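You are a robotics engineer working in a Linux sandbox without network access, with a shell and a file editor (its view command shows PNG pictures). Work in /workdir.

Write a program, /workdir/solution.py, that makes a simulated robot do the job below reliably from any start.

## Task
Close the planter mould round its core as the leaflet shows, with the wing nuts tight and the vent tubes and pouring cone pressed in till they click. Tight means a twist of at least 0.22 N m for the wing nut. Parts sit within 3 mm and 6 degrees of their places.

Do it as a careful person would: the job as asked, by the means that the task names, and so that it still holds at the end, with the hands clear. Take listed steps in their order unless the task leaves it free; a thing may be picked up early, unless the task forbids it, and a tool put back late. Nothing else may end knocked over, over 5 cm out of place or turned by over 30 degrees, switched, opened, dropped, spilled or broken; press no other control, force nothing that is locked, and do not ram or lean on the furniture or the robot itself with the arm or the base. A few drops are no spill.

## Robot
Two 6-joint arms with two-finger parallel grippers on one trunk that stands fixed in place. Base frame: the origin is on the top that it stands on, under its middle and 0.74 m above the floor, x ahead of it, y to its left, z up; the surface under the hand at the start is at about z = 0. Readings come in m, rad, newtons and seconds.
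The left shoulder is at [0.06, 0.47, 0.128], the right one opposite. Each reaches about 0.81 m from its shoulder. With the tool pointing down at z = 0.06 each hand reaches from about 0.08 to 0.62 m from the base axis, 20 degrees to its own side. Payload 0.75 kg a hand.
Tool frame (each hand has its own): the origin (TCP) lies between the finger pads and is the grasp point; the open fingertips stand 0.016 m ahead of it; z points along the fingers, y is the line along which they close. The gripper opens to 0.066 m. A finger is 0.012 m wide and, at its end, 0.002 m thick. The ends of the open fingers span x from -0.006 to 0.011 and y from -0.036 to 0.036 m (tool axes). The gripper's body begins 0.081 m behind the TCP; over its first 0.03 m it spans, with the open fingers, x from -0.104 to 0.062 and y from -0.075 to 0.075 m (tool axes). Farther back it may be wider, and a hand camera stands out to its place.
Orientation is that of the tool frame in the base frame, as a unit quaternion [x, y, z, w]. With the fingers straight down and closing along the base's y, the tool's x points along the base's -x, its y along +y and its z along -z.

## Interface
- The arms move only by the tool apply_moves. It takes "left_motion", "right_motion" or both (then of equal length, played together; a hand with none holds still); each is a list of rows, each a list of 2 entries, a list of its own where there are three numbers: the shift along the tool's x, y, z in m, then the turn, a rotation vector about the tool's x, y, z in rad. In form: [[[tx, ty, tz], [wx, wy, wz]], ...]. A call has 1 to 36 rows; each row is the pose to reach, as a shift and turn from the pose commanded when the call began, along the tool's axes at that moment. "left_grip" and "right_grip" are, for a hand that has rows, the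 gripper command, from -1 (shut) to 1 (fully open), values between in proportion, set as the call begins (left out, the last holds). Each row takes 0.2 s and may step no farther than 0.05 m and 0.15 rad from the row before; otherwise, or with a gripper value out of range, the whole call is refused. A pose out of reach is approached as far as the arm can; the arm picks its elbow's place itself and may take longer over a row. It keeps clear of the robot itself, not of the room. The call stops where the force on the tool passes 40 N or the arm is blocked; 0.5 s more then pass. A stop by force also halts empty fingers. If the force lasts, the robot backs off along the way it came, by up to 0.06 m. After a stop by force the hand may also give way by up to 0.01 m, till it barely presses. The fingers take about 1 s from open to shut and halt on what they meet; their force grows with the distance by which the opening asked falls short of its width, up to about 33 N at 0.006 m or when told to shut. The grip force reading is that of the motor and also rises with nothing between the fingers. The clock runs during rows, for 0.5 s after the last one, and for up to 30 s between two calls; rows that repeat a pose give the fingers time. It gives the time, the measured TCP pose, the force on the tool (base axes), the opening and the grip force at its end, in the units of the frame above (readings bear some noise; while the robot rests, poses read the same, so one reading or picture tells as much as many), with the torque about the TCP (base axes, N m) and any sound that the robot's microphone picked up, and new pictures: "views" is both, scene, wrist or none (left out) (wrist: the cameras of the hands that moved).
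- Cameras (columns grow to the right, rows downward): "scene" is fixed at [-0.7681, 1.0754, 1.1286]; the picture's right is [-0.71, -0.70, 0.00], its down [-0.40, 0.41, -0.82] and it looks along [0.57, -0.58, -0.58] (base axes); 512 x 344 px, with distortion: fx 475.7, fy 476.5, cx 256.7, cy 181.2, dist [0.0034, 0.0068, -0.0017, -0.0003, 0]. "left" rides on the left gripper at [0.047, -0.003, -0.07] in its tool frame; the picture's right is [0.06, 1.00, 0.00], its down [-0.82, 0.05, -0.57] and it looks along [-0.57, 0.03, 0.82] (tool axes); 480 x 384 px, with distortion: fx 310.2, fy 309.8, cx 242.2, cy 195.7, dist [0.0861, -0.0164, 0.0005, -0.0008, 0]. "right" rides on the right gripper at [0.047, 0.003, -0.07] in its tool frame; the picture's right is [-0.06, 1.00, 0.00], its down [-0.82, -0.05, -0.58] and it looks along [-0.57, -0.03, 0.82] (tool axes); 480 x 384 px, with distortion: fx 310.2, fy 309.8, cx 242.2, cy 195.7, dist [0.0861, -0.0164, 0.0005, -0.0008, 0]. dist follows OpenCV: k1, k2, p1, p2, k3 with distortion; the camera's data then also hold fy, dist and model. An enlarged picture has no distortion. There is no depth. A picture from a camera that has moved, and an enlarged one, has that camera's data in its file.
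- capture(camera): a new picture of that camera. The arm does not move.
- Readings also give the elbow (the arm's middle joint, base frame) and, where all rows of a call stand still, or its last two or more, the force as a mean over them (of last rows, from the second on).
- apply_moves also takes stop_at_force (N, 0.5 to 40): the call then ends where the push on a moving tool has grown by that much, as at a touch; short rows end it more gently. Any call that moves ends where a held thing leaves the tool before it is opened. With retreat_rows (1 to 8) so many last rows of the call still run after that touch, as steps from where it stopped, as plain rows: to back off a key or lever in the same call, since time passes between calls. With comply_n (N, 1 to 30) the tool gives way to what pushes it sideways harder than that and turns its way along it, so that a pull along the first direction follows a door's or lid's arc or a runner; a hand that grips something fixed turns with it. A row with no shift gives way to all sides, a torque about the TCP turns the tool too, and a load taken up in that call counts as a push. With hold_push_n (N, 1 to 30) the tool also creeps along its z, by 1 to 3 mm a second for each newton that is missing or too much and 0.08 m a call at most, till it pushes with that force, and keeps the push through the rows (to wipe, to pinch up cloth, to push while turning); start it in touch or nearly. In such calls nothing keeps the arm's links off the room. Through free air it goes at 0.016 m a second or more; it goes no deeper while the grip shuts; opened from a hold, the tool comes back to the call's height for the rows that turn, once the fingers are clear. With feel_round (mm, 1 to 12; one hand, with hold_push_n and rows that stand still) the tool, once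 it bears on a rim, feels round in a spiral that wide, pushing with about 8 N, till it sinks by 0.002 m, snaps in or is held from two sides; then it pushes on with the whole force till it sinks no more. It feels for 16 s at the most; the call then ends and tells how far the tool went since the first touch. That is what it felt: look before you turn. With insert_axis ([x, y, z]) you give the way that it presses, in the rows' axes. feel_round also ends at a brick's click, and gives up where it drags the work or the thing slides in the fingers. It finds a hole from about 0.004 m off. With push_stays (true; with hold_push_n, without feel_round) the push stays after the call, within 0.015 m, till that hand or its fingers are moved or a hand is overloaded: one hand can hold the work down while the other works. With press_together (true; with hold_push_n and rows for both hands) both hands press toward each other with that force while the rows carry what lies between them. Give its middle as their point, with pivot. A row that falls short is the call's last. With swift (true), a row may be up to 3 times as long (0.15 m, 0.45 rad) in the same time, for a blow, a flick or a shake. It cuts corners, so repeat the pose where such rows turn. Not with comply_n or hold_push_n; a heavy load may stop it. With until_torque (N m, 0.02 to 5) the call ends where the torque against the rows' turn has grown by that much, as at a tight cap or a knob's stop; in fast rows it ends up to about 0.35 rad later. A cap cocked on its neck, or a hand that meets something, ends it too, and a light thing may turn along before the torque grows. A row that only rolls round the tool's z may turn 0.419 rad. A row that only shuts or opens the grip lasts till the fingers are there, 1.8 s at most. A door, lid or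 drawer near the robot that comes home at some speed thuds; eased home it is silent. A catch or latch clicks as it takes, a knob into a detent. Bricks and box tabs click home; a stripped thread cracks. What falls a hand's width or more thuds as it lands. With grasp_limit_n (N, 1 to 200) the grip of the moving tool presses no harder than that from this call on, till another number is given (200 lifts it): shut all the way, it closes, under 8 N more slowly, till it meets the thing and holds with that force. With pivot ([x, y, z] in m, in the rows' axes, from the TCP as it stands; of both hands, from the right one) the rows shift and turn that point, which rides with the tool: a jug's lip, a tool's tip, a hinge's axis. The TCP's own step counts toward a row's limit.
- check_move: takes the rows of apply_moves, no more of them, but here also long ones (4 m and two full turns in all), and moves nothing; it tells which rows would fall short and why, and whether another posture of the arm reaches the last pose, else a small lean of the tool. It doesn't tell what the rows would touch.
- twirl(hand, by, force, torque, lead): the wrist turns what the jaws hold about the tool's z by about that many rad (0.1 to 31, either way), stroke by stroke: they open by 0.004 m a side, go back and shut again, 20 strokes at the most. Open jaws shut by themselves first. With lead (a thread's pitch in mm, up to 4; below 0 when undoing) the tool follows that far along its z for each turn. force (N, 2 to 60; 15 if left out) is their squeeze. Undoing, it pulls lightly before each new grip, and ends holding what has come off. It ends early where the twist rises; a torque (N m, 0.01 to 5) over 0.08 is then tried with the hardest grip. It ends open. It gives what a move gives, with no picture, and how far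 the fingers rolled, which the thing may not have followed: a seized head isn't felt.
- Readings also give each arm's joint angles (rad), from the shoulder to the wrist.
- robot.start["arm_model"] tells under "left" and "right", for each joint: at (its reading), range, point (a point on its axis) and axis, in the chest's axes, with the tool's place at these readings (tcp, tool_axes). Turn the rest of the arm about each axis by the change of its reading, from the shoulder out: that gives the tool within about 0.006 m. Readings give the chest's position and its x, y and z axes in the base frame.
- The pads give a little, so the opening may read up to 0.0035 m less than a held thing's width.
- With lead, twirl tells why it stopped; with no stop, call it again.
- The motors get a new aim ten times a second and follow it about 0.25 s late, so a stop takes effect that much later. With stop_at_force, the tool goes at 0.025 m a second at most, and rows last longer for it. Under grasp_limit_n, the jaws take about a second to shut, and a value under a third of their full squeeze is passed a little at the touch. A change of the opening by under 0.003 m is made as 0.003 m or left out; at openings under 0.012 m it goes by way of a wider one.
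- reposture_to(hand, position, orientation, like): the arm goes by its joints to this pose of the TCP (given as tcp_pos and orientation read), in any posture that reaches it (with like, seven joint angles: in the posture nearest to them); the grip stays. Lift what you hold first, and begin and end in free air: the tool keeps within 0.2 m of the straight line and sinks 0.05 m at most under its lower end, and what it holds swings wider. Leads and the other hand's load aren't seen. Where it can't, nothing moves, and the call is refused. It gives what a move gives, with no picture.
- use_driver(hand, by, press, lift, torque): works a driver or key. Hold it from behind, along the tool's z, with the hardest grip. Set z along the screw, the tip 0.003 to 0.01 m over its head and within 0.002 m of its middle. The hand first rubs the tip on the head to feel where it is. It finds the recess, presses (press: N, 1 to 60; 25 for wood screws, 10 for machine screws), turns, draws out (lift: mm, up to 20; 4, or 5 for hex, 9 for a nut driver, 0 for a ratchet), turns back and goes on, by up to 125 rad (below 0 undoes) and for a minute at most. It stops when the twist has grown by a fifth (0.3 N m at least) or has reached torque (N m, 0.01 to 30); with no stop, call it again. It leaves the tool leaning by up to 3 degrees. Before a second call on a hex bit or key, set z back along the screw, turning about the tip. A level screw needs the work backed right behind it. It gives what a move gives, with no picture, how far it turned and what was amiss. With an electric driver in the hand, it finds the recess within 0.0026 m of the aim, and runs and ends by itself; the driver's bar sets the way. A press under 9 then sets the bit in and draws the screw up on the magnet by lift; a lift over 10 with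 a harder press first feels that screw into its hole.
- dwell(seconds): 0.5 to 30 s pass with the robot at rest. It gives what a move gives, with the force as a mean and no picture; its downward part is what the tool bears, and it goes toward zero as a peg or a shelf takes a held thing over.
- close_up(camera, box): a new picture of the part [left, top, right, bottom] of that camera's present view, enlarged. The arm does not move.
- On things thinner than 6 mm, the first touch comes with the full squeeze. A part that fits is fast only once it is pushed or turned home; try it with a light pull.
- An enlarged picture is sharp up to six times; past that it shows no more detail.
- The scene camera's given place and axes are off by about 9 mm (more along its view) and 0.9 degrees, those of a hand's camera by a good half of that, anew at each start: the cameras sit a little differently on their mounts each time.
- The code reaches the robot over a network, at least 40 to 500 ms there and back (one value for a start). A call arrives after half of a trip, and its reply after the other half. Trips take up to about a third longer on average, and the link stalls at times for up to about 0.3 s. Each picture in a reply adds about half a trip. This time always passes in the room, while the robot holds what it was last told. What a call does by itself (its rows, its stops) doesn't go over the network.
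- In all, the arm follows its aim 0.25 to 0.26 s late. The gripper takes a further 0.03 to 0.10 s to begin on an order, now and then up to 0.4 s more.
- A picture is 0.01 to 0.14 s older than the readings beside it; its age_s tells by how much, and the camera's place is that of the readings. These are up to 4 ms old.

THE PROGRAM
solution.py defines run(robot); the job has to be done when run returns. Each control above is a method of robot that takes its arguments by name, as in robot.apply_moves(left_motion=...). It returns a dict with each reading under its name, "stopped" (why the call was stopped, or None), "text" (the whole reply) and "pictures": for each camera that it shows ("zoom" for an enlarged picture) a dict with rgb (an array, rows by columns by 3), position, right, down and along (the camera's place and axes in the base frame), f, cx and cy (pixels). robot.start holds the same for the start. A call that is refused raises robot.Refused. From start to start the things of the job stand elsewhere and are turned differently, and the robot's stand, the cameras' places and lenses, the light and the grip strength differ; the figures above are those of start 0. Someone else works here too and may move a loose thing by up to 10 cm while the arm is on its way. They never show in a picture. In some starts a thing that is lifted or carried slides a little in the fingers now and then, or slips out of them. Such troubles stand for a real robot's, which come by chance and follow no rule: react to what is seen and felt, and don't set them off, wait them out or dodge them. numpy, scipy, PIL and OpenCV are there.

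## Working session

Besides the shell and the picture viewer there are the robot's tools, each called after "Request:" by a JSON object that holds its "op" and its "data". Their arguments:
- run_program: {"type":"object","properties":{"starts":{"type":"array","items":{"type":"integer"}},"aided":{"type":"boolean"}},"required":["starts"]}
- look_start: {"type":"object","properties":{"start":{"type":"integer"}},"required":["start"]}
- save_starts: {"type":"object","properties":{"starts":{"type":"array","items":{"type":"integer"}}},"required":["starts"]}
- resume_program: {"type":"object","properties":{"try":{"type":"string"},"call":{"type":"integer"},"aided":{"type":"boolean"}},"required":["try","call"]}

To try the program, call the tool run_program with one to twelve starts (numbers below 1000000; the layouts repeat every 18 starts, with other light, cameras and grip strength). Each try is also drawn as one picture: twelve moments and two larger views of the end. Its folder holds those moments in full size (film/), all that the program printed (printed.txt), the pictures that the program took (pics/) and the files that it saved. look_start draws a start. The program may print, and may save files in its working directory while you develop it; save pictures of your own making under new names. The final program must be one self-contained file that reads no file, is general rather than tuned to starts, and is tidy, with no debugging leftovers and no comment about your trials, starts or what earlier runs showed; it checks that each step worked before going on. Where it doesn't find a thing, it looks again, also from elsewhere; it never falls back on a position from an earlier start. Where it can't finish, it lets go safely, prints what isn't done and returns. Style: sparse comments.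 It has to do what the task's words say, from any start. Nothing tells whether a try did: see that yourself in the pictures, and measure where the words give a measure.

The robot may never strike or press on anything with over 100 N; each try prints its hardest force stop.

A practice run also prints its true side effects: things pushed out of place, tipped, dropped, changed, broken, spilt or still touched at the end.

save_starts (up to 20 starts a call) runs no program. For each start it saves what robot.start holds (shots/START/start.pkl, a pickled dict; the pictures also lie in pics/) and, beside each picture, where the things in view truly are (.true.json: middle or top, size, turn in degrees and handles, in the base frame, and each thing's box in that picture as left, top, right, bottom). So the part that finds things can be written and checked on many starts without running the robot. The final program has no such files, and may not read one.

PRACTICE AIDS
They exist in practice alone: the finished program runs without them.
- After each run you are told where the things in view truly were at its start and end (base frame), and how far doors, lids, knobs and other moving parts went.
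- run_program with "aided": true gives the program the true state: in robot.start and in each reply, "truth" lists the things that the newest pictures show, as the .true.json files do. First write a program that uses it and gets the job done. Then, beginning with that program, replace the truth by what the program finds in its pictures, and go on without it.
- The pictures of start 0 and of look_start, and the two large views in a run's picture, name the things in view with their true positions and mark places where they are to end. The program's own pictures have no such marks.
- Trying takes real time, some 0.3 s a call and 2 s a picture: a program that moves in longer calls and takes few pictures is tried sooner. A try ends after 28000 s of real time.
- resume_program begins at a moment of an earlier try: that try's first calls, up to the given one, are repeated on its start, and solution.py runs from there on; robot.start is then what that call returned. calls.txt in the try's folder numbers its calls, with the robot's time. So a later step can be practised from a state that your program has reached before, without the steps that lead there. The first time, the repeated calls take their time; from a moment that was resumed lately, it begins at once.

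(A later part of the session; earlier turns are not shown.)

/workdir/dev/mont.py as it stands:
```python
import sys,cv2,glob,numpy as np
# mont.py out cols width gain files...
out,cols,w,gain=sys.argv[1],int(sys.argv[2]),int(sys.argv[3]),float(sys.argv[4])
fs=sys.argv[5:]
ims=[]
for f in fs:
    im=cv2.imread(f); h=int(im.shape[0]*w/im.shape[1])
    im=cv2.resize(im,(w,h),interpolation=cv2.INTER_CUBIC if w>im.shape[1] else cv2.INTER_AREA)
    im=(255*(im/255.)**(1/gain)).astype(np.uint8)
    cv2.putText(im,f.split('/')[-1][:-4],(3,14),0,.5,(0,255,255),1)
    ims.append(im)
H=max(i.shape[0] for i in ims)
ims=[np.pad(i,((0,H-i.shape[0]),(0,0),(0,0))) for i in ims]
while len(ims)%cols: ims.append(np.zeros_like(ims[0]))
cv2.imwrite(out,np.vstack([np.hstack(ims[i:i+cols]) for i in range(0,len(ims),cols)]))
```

```bash
cd /workdir; grep "out of reach" runs/041_start3/o.txt | cut -c1-400; sed -n '/== step 1/,/== step 2/p;/== step 3/,/== step 4/p' runs/041_start1/o.txt | head -90| cut -c1-200
```

```text
   [31 apply_moves]  left hand out of reach, approached as far as the arm can: row 10 (row 10: the arm can't take that pose from this posture; short by 0.013 m and 0.035 rad)
== step 1 vent tube call 95 t=190
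  plans [np.float64(0.5), np.float64(0.6), np.float64(1.1), np.float64(1.3)] [76, 80, 95, 105]
  take vent tube right [ 0.496 -0.283 0.006] [-0. -0.97 -0.26] 0
  locate ['0.87/70', '0.87/70', '0.87/70'] [-2.1 0.3 0.1 -1.1 2.6 0.6]
  at [ 1. 0.6 -1.1 -0.1 0.2 0.1]
  gap 0.0115 29.0
  held 0.29/111 [-0.8 -0.1 -1.7 0. 1.2 -0.4] 0.25/131 [ 4.3 0.3 -8.4 0. -12. -0.9]
  mould 0.69/300 [ 1.1 -1. -0.9 0. 0. 0.1]
  off [ 0.2 1.4 -12.2] [-1. 0.5 -0. ]
  held 0.28/112 [-0.9 -0.1 -1.6 0. 1.3 -0.3] 0.29/120 [ 1.8 0. -4. -0.3 -7.1 -1.6]
  mould 0.68/300 [ 1.1 -0.5 -0.2 0. -0.1 0. ]
  off [-0.4 0.4 0.8] [0.2 0.1 0.5]
  height [-0.4 0.6 1.4] [1.6 0.3 4.5]
   [112 apply_moves]  the right tool went since the first touch: [0.0016, 0.0018, -0.0021]
  height [ 1.4 3.7 -12.4] [-3.9 -4.4 8.9]
  mould 0.70/276 [ 1.3 0.6 0.1 0.1 -0.1 0. ]
  examine 0.45/98 [0.3 0.3 3. 0.3 0.4 0.1] 0.34/81 [ 2. 3.4 -5.3 8.4 -5.1 1.5]
  pressed 16 [254.5 -16.6 161.4] [ 0.4 4.1 16.1] 0.0115
   [125 apply_moves]  heard: snap
  pressed 20 [254.1 -17.1 160.5] [ 0.8 1.5 22.3] 0.0115
  mould 0.76/274 [-0.2 0.8 0.9 0.1 0. 0. ]
  examine 0.46/101 [ 0. 0.4 1.3 0.2 0.5 -0.1] 0.35/84 [ 1.2 2.9 -4.7 7.7 -3.9 -0.6]
== step 2 vent tube call 128 t=261
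== step 3 vent tube call 168 t=338
  plans [np.float64(3.6), np.float64(6.0)] [105, 97]
  take vent tube right [ 0.294 -0.458 0.006] [-0. -0.64 -0.77] 1
  locate ['0.79/51', '0.76/50', '0.75/51'] [ 1. 3.6 0.9 0.6 -0.4 0.1]
  at [ 0.4 -1.2 -2.6 0.6 -0.4 0.5]
  gap 0.0115 28.7
  held 0.31/89 [ 0.6 -0.2 -0.3 0.1 -0.5 0. ] 0.53/81 [ 1.8 0. -3.9 2.6 8.9 1.4]
  mould 0.76/140 [-0.6 -0.5 -0.4 0. -0.1 0.1]
  off [ 9.3 -11.8 -14.5] [-8.9 3.1 -2. ]
  held 0.74/67 [ 0. 0. 0.1 -0.1 0.2 0. ] 0.73/66 [0. 0. 0.7 0.1 1.9 0. ]
  mould 0.68/168 [-1. -0.6 -0.5 0. -0.1 0. ]
  off [-1.5 0.5 1.1] [ 0.3 0.3 -0. ]
  height [1.8 2.1 5.7] [-0.9 -4.6 6.1]
   [193 apply_moves]  the right tool went since the first touch: [-0.0003, -0.0011, -0.0027]
  height [ 1.6 1.2 -3.8] [ 2. -6.5 4.7]
  held 0.40/81 [ 2. -0.1 0.6 0.1 -0.1 0. ] 0.49/67 [2.2 0. 0.7 0.2 2.2 0.1]
  mould 0.59/229 [-1.4 -0.3 -0.1 -0.1 -0.2 0.2]
  off [ 3. -3.4 -11.2] [-0.2 -0.1 1.9]
  held 0.42/79 [ 2. 0. 0.5 0.3 -0.3 0.1] 0.45/61 [ 0.5 -0.3 6.6 0.5 3.8 -0.5]
  mould 0.69/178 [-1.5 -0.1 -0.3 0. -0.1 0. ]
  off [0.2 0.6 0.5] [-0.1 -0. 0.1]
  height [-0.1 1.6 3.2] [-0.3 5. 9.7]
   [202 apply_moves] stopped in row 2 (right hand): it sank and bears again, or is held from two sides; the commanded pose is now the measured one the right tool went since the first touch: [0.0025, 0
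  height [ 2. 6.1 -11.1] [-1.6 -5.9 -1. ]
  held 0.22/73 [1.5 0.3 1.2 0. 0.1 0.3] 0.32/85 [ 3.9 0.1 0.5 0.1 -1.8 0.4]
  mould 0.63/255 [-1.2 1.2 -0.3 -0.1 -0.2 -0.1]
  off [ -4.3 -5.7 -14.1] [-1. 0.5 1.5]
  held 0.18/76 [ 0.7 0.3 0.7 -0.1 0. 0.1] 0.32/90 [ 4.7 0.2 -2.1 -0.2 -2.3 0.5]
  mould 0.65/183 [-0.8 0.7 -0.3 0. 0. 0. ]
  off [ 1.3 0.2 -2.7] [ 1.9 -0.9 0.3]
  height [0.7 0.1 0. ] [0.4 0.8 3.9]
   [214 apply_moves] stopped in row 2 (right hand): it sank and bears again, or is held from two sides; the commanded pose is now the measured one the right tool went since the first touch: [0.003, 0.
  height [ 3.9 3.3 -13. ] [-0.6 -4.1 -1.1]
  held 0.30/87 [ 0. 0.1 0.2 -0.8 -0.7 -0.5] 0.34/83 [-0.6 0.2 1. -1.9 -2.1 -1.1]
  mould 0.63/265 [-0.5 0.8 -0.4 0. -0.2 -0.2]
  off [ -4.9 -4.1 -13.2] [0.1 0.9 0.2]
  held 0.32/90 [-0.1 0.1 0.1 -0.6 -0.5 -0.3] 0.34/87 [-0.1 0.2 -0.1 -1.8 -1.4 -0.8]
  mould 0.67/174 [-0.3 0.3 0.2 0. -0.1 0. ]
  off [ 0.3 -0.6 -0. ] [-0.2 0.1 -0.3]
  height [ 0.1 -0.9 -1.8] [0.4 1.1 3.4]
   [226 apply_moves] stopped in row 2 (right hand): it sank and bears again, or is held from two sides; the commanded pose is now the measured one the right tool went since the first touch: [0.0002, 0
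  height [ 0.7 2.2 -21.6] [-0.8 -3.4 -1.3]
  mould 0.62/300 [ 0.2 -1.7 0.2 -0.1 0.2 0. ]
  examine 0.11/93 [-0.1 0.2 2. -0.3 4. 0. ] 0.12/85 [ 0.2 2.8 4. 2.2 10.9 2.2]
  TROUBLE a vent tube went missing
  plans [np.float64(5.9)] [97]
  relay (np.float64(2.3), 'right', array([  87.8, -231.2,    6.4,   29.6,  110.4,  110.4]))
  take vent tube right [ 0.324 -0.282 0.006] [-0. -1. -0.] 0.3
  locate ['0.85/77', '0.85/77', '0.85/77'] [-0.4 -0.9 -0.1 -1.4 -1.7 -0.7]
  at [ 0.8 -0.9 1.2 0. 0.1 0.2]
  gap 0.0115 29.0
  held 0.73/143 [-0.5 -0.1 -1.3 0.1 1. -0.2] 0.78/145 [-0.2 -0.1 -2.2 0. 1.9 -0.2]
  plans [np.float64(2.2)] [102]
  take vent tube left [ 0.1 -0.21 0.006] [-0. -0.77 -0.64] 0.3
  locate ['0.82/57', '0.79/56', '0.80/56'] [-2.7 -3.9 0.8 -1.5 -0.9 0.1]
  at [-2.9 -1.1 -1.1 -0.2 -0.6 -0.3]
  gap 0.0115 29.3
  held 0.39/100 [-0.1 0. -2.6 -0.1 0.2 -0.1] 0.64/108 [ 1.3 0.1 -5.8 -0.3 0.9 -0.1]
  mould 0.75/289 [-0.2 -0.8 -0.3 -0.3 0. -0.1]
  off [ 2.6 0.4 -17. ] [0.5 1. 0.2]
  held 0.62/100 [ 0. 0. -0.1 0.1 -0.2 0.1] 0.64/101 [ 0.1 0. -0.3 0.2 -0.1 0.2]
  mould 0.76/292 [-0.4 -0.8 0.4 -0.3 0. 0. ]
  off [ 0.3 -0.4 1.4] [ 0.2 -0.5 0.3]
  height [-0.3 -0.1 0.6] [ 0. -0.5 6. ]
   [364 apply_moves]  the left tool went since the first touch: [0.001, 0.0012, -0.0007]
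  height [ 0.6 0.9 -7.2] [0.9 5.9 7.7]
  mould 0.64/300 [ 1.3 1. 0.8 -0.2 0.3 0.1]
```

```bash
cd /workdir/runs/041_start1; python ../../dev/mont.py ../../tmp/m.png 4 380 1 $(ls d_*_m.jpg | awk -F_ '$2>95 && $2<370' | sed -n '1p;2p;5p;6p;9,12p;14p;16p;18p;19p')
```

```text
(no output)
```

View /workdir/tmp/m.png

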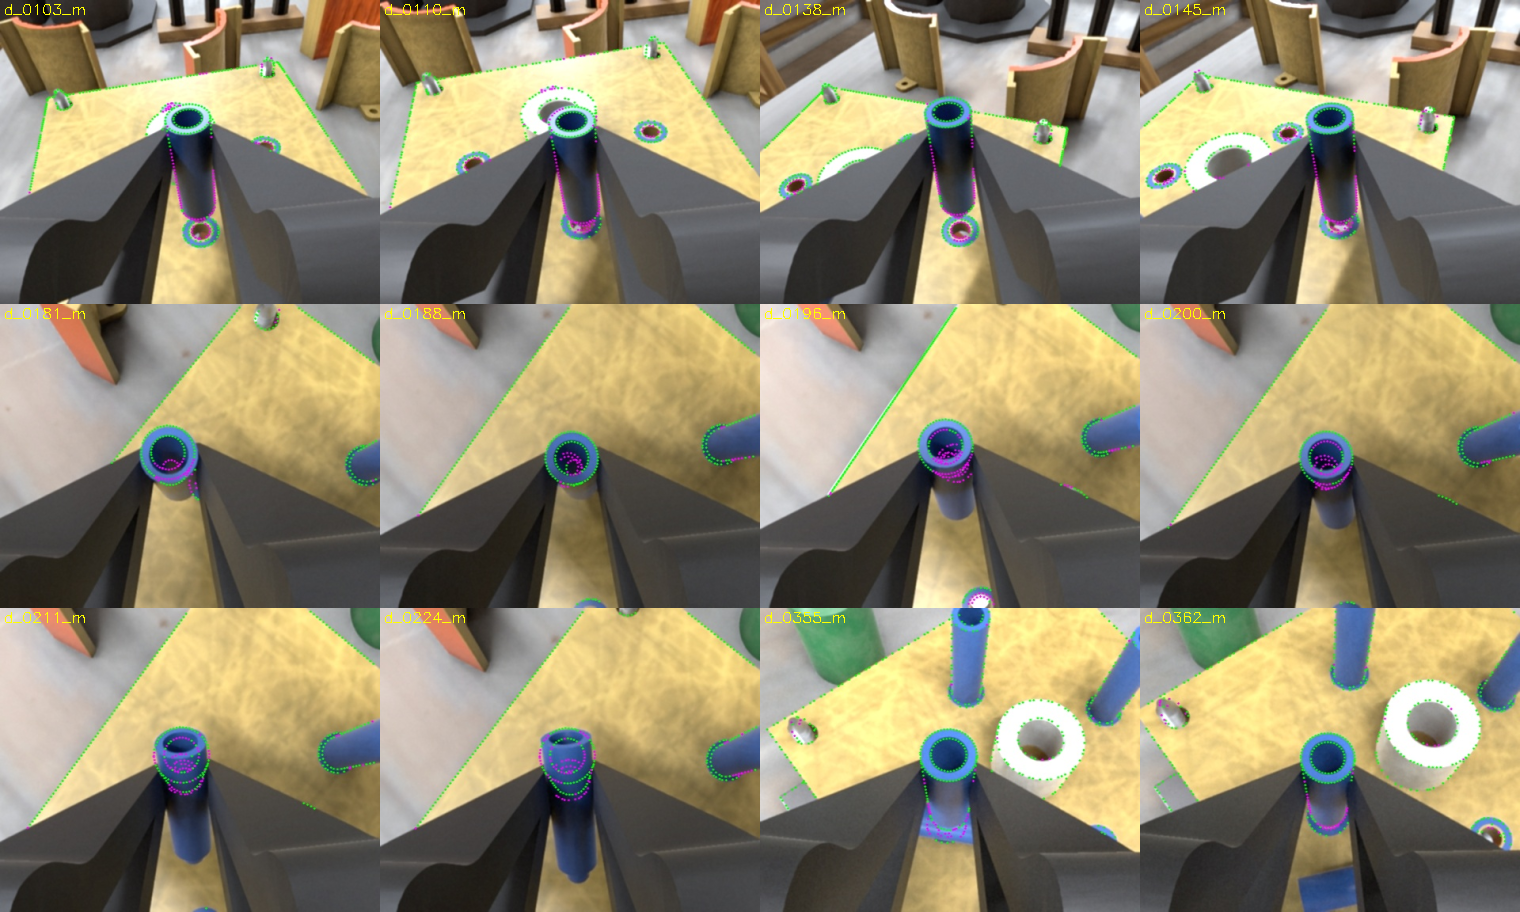

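```bash
cd /workdir; sed -n '/== step 5 pour/,/GAVE/p' runs/041_start10/o.txt | head -42| cut -c1-200;  sed -n '/== step 5 pour/,/GAVE/p' runs/041_start6/o.txt | head -13| cut -c1-200; cd runs; python ../dev/mont.py ../tmp/m.png 4 380 1 $(ls 041_start10/d_*.jpg | awk -F_ '$3>260 && $3<325' | head -8) $(ls 041_start6/d_*_l.jpg | awk -F_ '$3>275 && $3<320' | head -2); grep "== step 5" 041_start{6,10}/o.txt
```

```text
== step 5 pouring cone call 276 t=553
  plans [np.float64(1.3)] [86]
  take pouring cone right [ 0.36 -0.425 0.028] [ 0.32 -0.38 -0.87] 0.8
  locate ['0.16/120', '0.11/120', '0.06/120', '0.05/120'] [ 20.8 -11.3 -9.9 68.5 2.7 4.4]
  TROUBLE a pouring cone went missing
  found pouring cone 0.84 (0.39,-0.48)|0.53 (0.55,-0.50)
  plans [np.float64(2.4)] [4]
  take pouring cone right [ 0.391 -0.484 0.018] [-0. -0.87 -0.5 ] 2
  locate ['0.66/120', '0.66/120', '0.57/120'] [ 1.6 -0.5 -0.5 -1.1 -0.3 0.8]
  at [ 0.8 0.4 0.2 0.1 -0.3 -0.1]
  gap 0.0476 24.7
  held 0.60/220 [-0.4 -0.1 2.4 0.2 1.5 0.3] 0.61/220 [-0.9 -0.2 3.1 0. 2.5 0.8]
  mould 0.26/221 [-1.3 -1.1 -1.1 0.2 -0.1 0.1]
  mould 0.29/225 [-0.9 -0.6 -2. 0.4 -0.3 0.1]
  TROUBLE the mould was not where it had been
  trouble in recover there is no room to put a pouring cone down
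  plans [np.float64(0.0)] [66]
  take pouring cone left [0.296 0.095 0.175] [-0. -0. -1.] 0
  mould 0.72/273 [-0.4 -0.6 0.7 0. 0.1 0.2]
  examine 0.05/220 [ 0.1 0.1 1.1 0.1 -1.4 0.6] 0.04/220 [-3.4 -2.2 -5.2 -4.1 2.2 9.5]
  TROUBLE a pouring cone went missing
  trouble in recover there is no room to put a pouring cone down
  found pouring cone 0.22 (0.16,0.14)|0.14 (0.16,0.20)
   [321 apply_moves]  heard: thud, thud, thud
  found pouring cone 0.38 (0.62,0.33)|0.27 (-0.03,0.07)
  found pouring cone 0.44 (-0.03,0.09)|0.42 (0.64,0.32)
  plans [np.float64(1.5)] [4]
  take pouring cone left [-0.034 0.085 0.018] [-0. -0.5 -0.87] 0.8
  go left [-2.18 0.48 1.51 0.51 1.54 -2.31] gap -545 9
  TROUBLE no clear way for the left arm
  trouble in recover there is no room to put a pouring cone down
  plans [np.float64(1.5)] [4]
  take pouring cone left [-0.034 0.085 0.018] [-0. -0.5 -0.87] 0.8
  go left [-2.18 0.48 1.51 0.51 1.54 -2.31] gap -545 9
  TROUBLE no clear way for the left arm
  trouble in recover there is no room to put a pouring cone down
  plans [np.float64(1.5)] [4]
  take pouring cone left [-0.034 0.085 0.018] [-0. -0.5 -0.87] 0.8
  go left [-2.18 0.48 1.51 0.51 1.54 -2.31] gap -545 9
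  TROUBLE no clear way for the left arm
  trouble in recover there is no room to put a pouring cone down
GAVE UP no clear way for the left arm
== step 5 pouring cone call 261 t=609
  plans [np.float64(0.5)] [73]
  take pouring cone right [ 0.504 -0.249 0.028] [ 0.22 -0.13 -0.97] 0.2
  locate ['0.80/120', '0.80/120', '0.80/120'] [ 0.2 3.5 -0.3 0. 0. -1. ]
  at [ 0.2 1.2 1.9 -0.4 -0.8 -0.3]
  gap 0.0452 30.0
  TROUBLE the fingers did not close on a pouring cone
  plans [np.float64(0.5)] [73]
  take pouring cone right [ 0.505 -0.246 0.027] [ 0.22 -0.13 -0.97] 0.2
  locate ['0.83/120', '0.83/120', '0.83/120'] [-1.3 -2.1 -0.1 0. 0. 1.9]
  at [ 0.2 -0.8 0.1 -0.1 0. -0.1]
  gap 0.045 30.2
  TROUBLE the fingers did not close on a pouring cone
041_start6/o.txt:== step 5 pouring cone call 261 t=609
041_start6/o.txt:== step 5 wing nut call 302 t=684
041_start10/o.txt:== step 5 pouring cone call 276 t=553
041_start10/o.txt:== step 5 wing nut call 339 t=684
```

View /workdir/tmp/m.png

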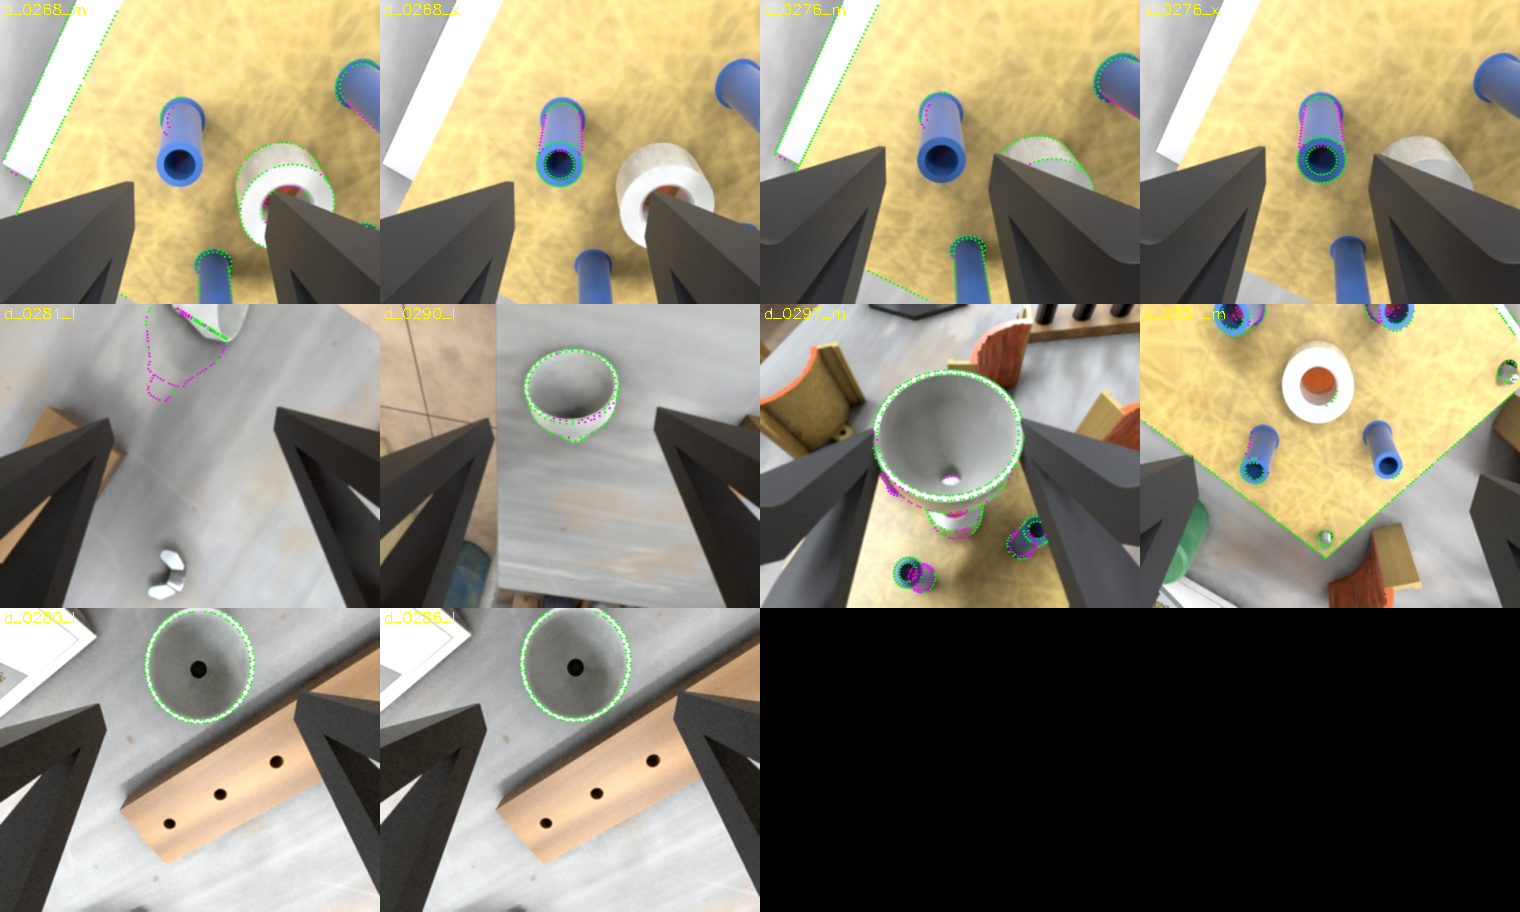

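```bash
cd /workdir; ls; ls dev src; wc -l src/*.py dev/*.py; cat dev/eng.py dev/full.py dev/part.py dev/sum.sh
```

```text
ck
dev
pics
runs
shots
solution.py
src
src_old
start0
tmp
dev:
__pycache__
base.py
dbg.py
eng.py
ex.py
fit_base.py
fit_finger.py
fit_lid.py
fit_parts.py
fit_plate.py
fit_plate2.py
full.py
kin0.py
lab.py
last.sh
leaf.py
mont.py
part.py
servo0.py
servo1.py
servo2.py
servo3.py
servo4.py
servo5.py
servo6.py
servo7.py
servo8.py
servo9.py
shapes.py
show7.py
show8.py
sum.sh
t1.py
t_blk.py
t_cover.py
t_find.py
t_fing.py
t_fing2.py
t_fing3.py
t_flip.py
t_plan.py
t_rep.py
t_scene.py
t_show.py
t_side.py
t_take.py
test_cal.py

src:
a_geom.py
b_vision.py
c_parts.py
d_arm.py
e_fit.py
f_plan.py
g_find.py
h_hands.py
i_start.py
j_carry.py
k_build.py
   192 src/a_geom.py
   172 src/b_vision.py
   167 src/c_parts.py
   230 src/d_arm.py
   106 src/e_fit.py
   186 src/f_plan.py
   138 src/g_find.py
   157 src/h_hands.py
   145 src/i_start.py
   196 src/j_carry.py
   276 src/k_build.py
    56 dev/base.py
    14 dev/dbg.py
    78 dev/eng.py
   134 dev/ex.py
    20 dev/fit_base.py
    50 dev/fit_finger.py
    13 dev/fit_lid.py
    15 dev/fit_parts.py
    15 dev/fit_plate.py
     9 dev/fit_plate2.py
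     9 dev/full.py
    44 dev/kin0.py
   147 dev/lab.py
    16 dev/leaf.py
    15 dev/mont.py
    13 dev/part.py
    21 dev/servo0.py
    17 dev/servo1.py
    23 dev/servo2.py
    14 dev/servo3.py
     9 dev/servo4.py
    12 dev/servo5.py
    38 dev/servo6.py
    26 dev/servo7.py
    17 dev/servo8.py
    31 dev/servo9.py
    82 dev/shapes.py
     5 dev/show7.py
    25 dev/show8.py
     3 dev/t1.py
     8 dev/t_blk.py
    15 dev/t_cover.py
    39 dev/t_find.py
    13 dev/t_fing.py
    16 dev/t_fing2.py
    20 dev/t_fing3.py
    13 dev/t_flip.py
    44 dev/t_plan.py
     9 dev/t_rep.py
    11 dev/t_scene.py
    22 dev/t_show.py
    12 dev/t_side.py
    22 dev/t_take.py
    31 dev/test_cal.py
  3211 total
import glob, pickle, os, sys
for _f in sorted(glob.glob('/workdir/src/[a-y]_*.py')):
    exec(compile(open(_f).read(), _f, 'exec'), globals())
np.set_printoptions(precision=4, suppress=True, linewidth=200)

def load(run):
    return pickle.load(open(glob.glob('/workdir/runs/%03d_*/log.pkl'%run)[0],'rb'))
def campose(pic):
    R=np.c_[pic['right'],pic['down'],pic['along']]
    u,_,vt=np.linalg.svd(R)
    return frame(pic['position'],u@vt)
def zooms(log):
    """list of dict(tag, cam, pic, state)"""
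    out=[]; st={}; tag=None
    for n,k,o in log:
        if n=='note': tag=k['tag']; continue
        st={**st,**{a:b for a,b in o.items() if a!='pictures'}}
        if n=='close_up': out.append(dict(tag=tag,cam=k['camera'],pic=o['pictures']['zoom'],state=st,box=k['box']))
    return out
def gain_of(rgb):
    a=rgb.reshape(-1,3).astype(float); m=a.max(1); s=(m-a.min(1))/(m+1)
    g=a[(s<0.25)&(m>50)]
    g=np.median(g,0)
    return 0.4/g
def draw(view, edges, scale=1, bright=1.5):
    im=(np.clip(view.rgb*bright,0,1)**0.85*255).astype(np.uint8)[:,:,::-1].copy()
    im=cv2.resize(im,None,fx=scale,fy=scale,interpolation=cv2.INTER_CUBIC)
    for e in edges:
        sure=getattr(e,'sure',np.ones(len(e.uv)))
        for p,s in zip(getattr(e,'now',e.uv),sure):
            q=np.round(((p+0.5)*scale-0.5)*16).astype(int)
            cv2.circle(im,(int(q[0]),int(q[1])),12 if scale<2 else 16,(0,255,0) if s>0.5 else (255,0,255),-1,cv2.LINE_AA,4)
    return im
def montage(ims,cols,path,labels=None):
    H=max(i.shape[0] for i in ims); W=max(i.shape[1] for i in ims)
    ims=[np.pad(i,((0,H-i.shape[0]),(0,W-i.shape[1]),(0,0))) for i in ims]
    for k,i in enumerate(ims): cv2.putText(i,str(labels[k] if labels else k),(3,14),0,.5,(0,255,255),1)
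    while len(ims)%cols: ims.append(np.zeros_like(ims[0]))
    cv2.imwrite(path,np.vstack([np.hstack(ims[i:i+cols]) for i in range(0,len(ims),cols)]))

def shapefit(build, par, free, views, Ts, sched=(12,8,5,3,2,1.5,1.2), prior=None, count=500, verbose=True, others=None, fix=None):
    """bundle: per-view pose + shared shape parameters"""
    par=dict(par); Ts=[T.copy() for T in Ts]; p0=dict(par); T0=[T.copy() for T in Ts]
    nf=len(free); N=nf+6*len(views)
    for sigma in sched:
        m=build(**par)
        dV=[]
        for k in free:
            q=dict(par); q[k]+=0.01; dV.append((build(**q).V-m.V)/0.01)
        es=[Edges(v,m,T,Stage([(m,T)]+(others(i) if others else [])),max(4,2.5*sigma),count) for i,(v,T) in enumerate(zip(views,Ts))]
        dp=np.zeros(nf)
        for it in range(4):
            H=np.zeros((N,N)); g=np.zeros(N)
            for i,(e,T) in enumerate(zip(es,Ts)):
                if not len(e.P): continue
                a,b=m.E[e.edge,0],m.E[e.edge,1]
                D=np.array([d[a]+e.t[:,None]*(d[b]-d[a]) for d in dV]).reshape(nf,len(a),3)
                Pm=e.P+np.tensordot(dp,D,1)
                P=apply(T,Pm); d,sure=e.match(P,sigma); e.sure=sure; e.now=e.view.project(P); e.res=d
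                n=np.c_[e.normal,-(e.normal*P[:,:2]).sum(1)/P[:,2]]*(e.view.f/P[:,2:]); n=n@T[:3,:3]
                J=np.c_[(D*n).sum(2).T,n,np.cross(Pm,n)]
                w=sure*e.weight/(1+sigma**2)
                idx=np.r_[np.arange(nf),nf+6*i+np.arange(6)]
                H[np.ix_(idx,idx)]+=J.T@(J*w[:,None]); g[idx]+=J.T@(d*w)
            for i in range(len(views)):
                s=np.array(prior if prior is not None else [.01]*3+[.05]*3); idx=nf+6*i+np.arange(6)
                H[idx,idx]+=1/s**2; g[idx]-=untwist(inv(T0[i])@Ts[i])/s**2
            for j,k in enumerate(free):
                H[j,j]+=1/1.0**2; g[j]-=(par[k]+dp[j]-p0[k])/1.0**2
            x=np.linalg.solve(H,g)
            dp+=x[:nf]
            for i in range(len(views)): Ts[i]=Ts[i]@twist(x[nf+6*i:nf+6*i+6])
        for j,k in enumerate(free): par[k]+=dp[j]
    C=np.sqrt(np.diag(inv(H)))
    if verbose:
        print({k:'%.2f+-%.2f'%(par[k],C[j]) for j,k in enumerate(free)})
        print('quality',np.round([e.quality() for e in es],2),'rms',np.round([np.sqrt((e.res**2@e.sure)/e.sure.sum()) for e in es],2))
    return par,Ts,es
import sys; sys.path.insert(0,'/workdir/dev')
from lab import *
@guarded
def run(robot,box):
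    job=Job(Rob(robot)); box.append(job)
    try:
        job.get_ready(); job.build()
    except Trouble as t: say('GAVE UP',t)
    job.finish(); say('LEFT',[(k.name,job.undone(k)) for k in SEATS if job.undone(k)])
import sys; sys.path.insert(0,'/workdir/dev')
from lab import *
PASSES=[(LID,TUBE,CONE),(NUT,)]
@guarded
def run(robot,box):
    job=Job(Rob(robot)); box.append(job); undone=Job.undone
    job.get_ready()
    for kinds in PASSES:
        Job.undone=lambda self,k: undone(self,k) if k in kinds else 0
        try: job.build()
        except Trouble as t: say('GAVE UP',t)
    Job.undone=undone
    job.finish(); say('LEFT',[(k.name,job.undone(k)) for k in SEATS if job.undone(k)])
#!/bin/bash
# sum.sh RUN : short account of a batch
for d in /workdir/runs/$1_*; do echo "#### $(basename $d)"; grep -E "^==|TROUBLE|GAVE|^LEFT|^calls|Trace|Error|left the tool|thud|crack|out of reach|trouble" $d/o.txt | awk '/^==/{printf "%s%s:%s ", (nl?"":""), $3, substr($NF,3); nl=1; next} {if(nl)print ""; nl=0; print substr($0,1,110)}' | uniq -c | sed 's/^ *1 //'; done
```

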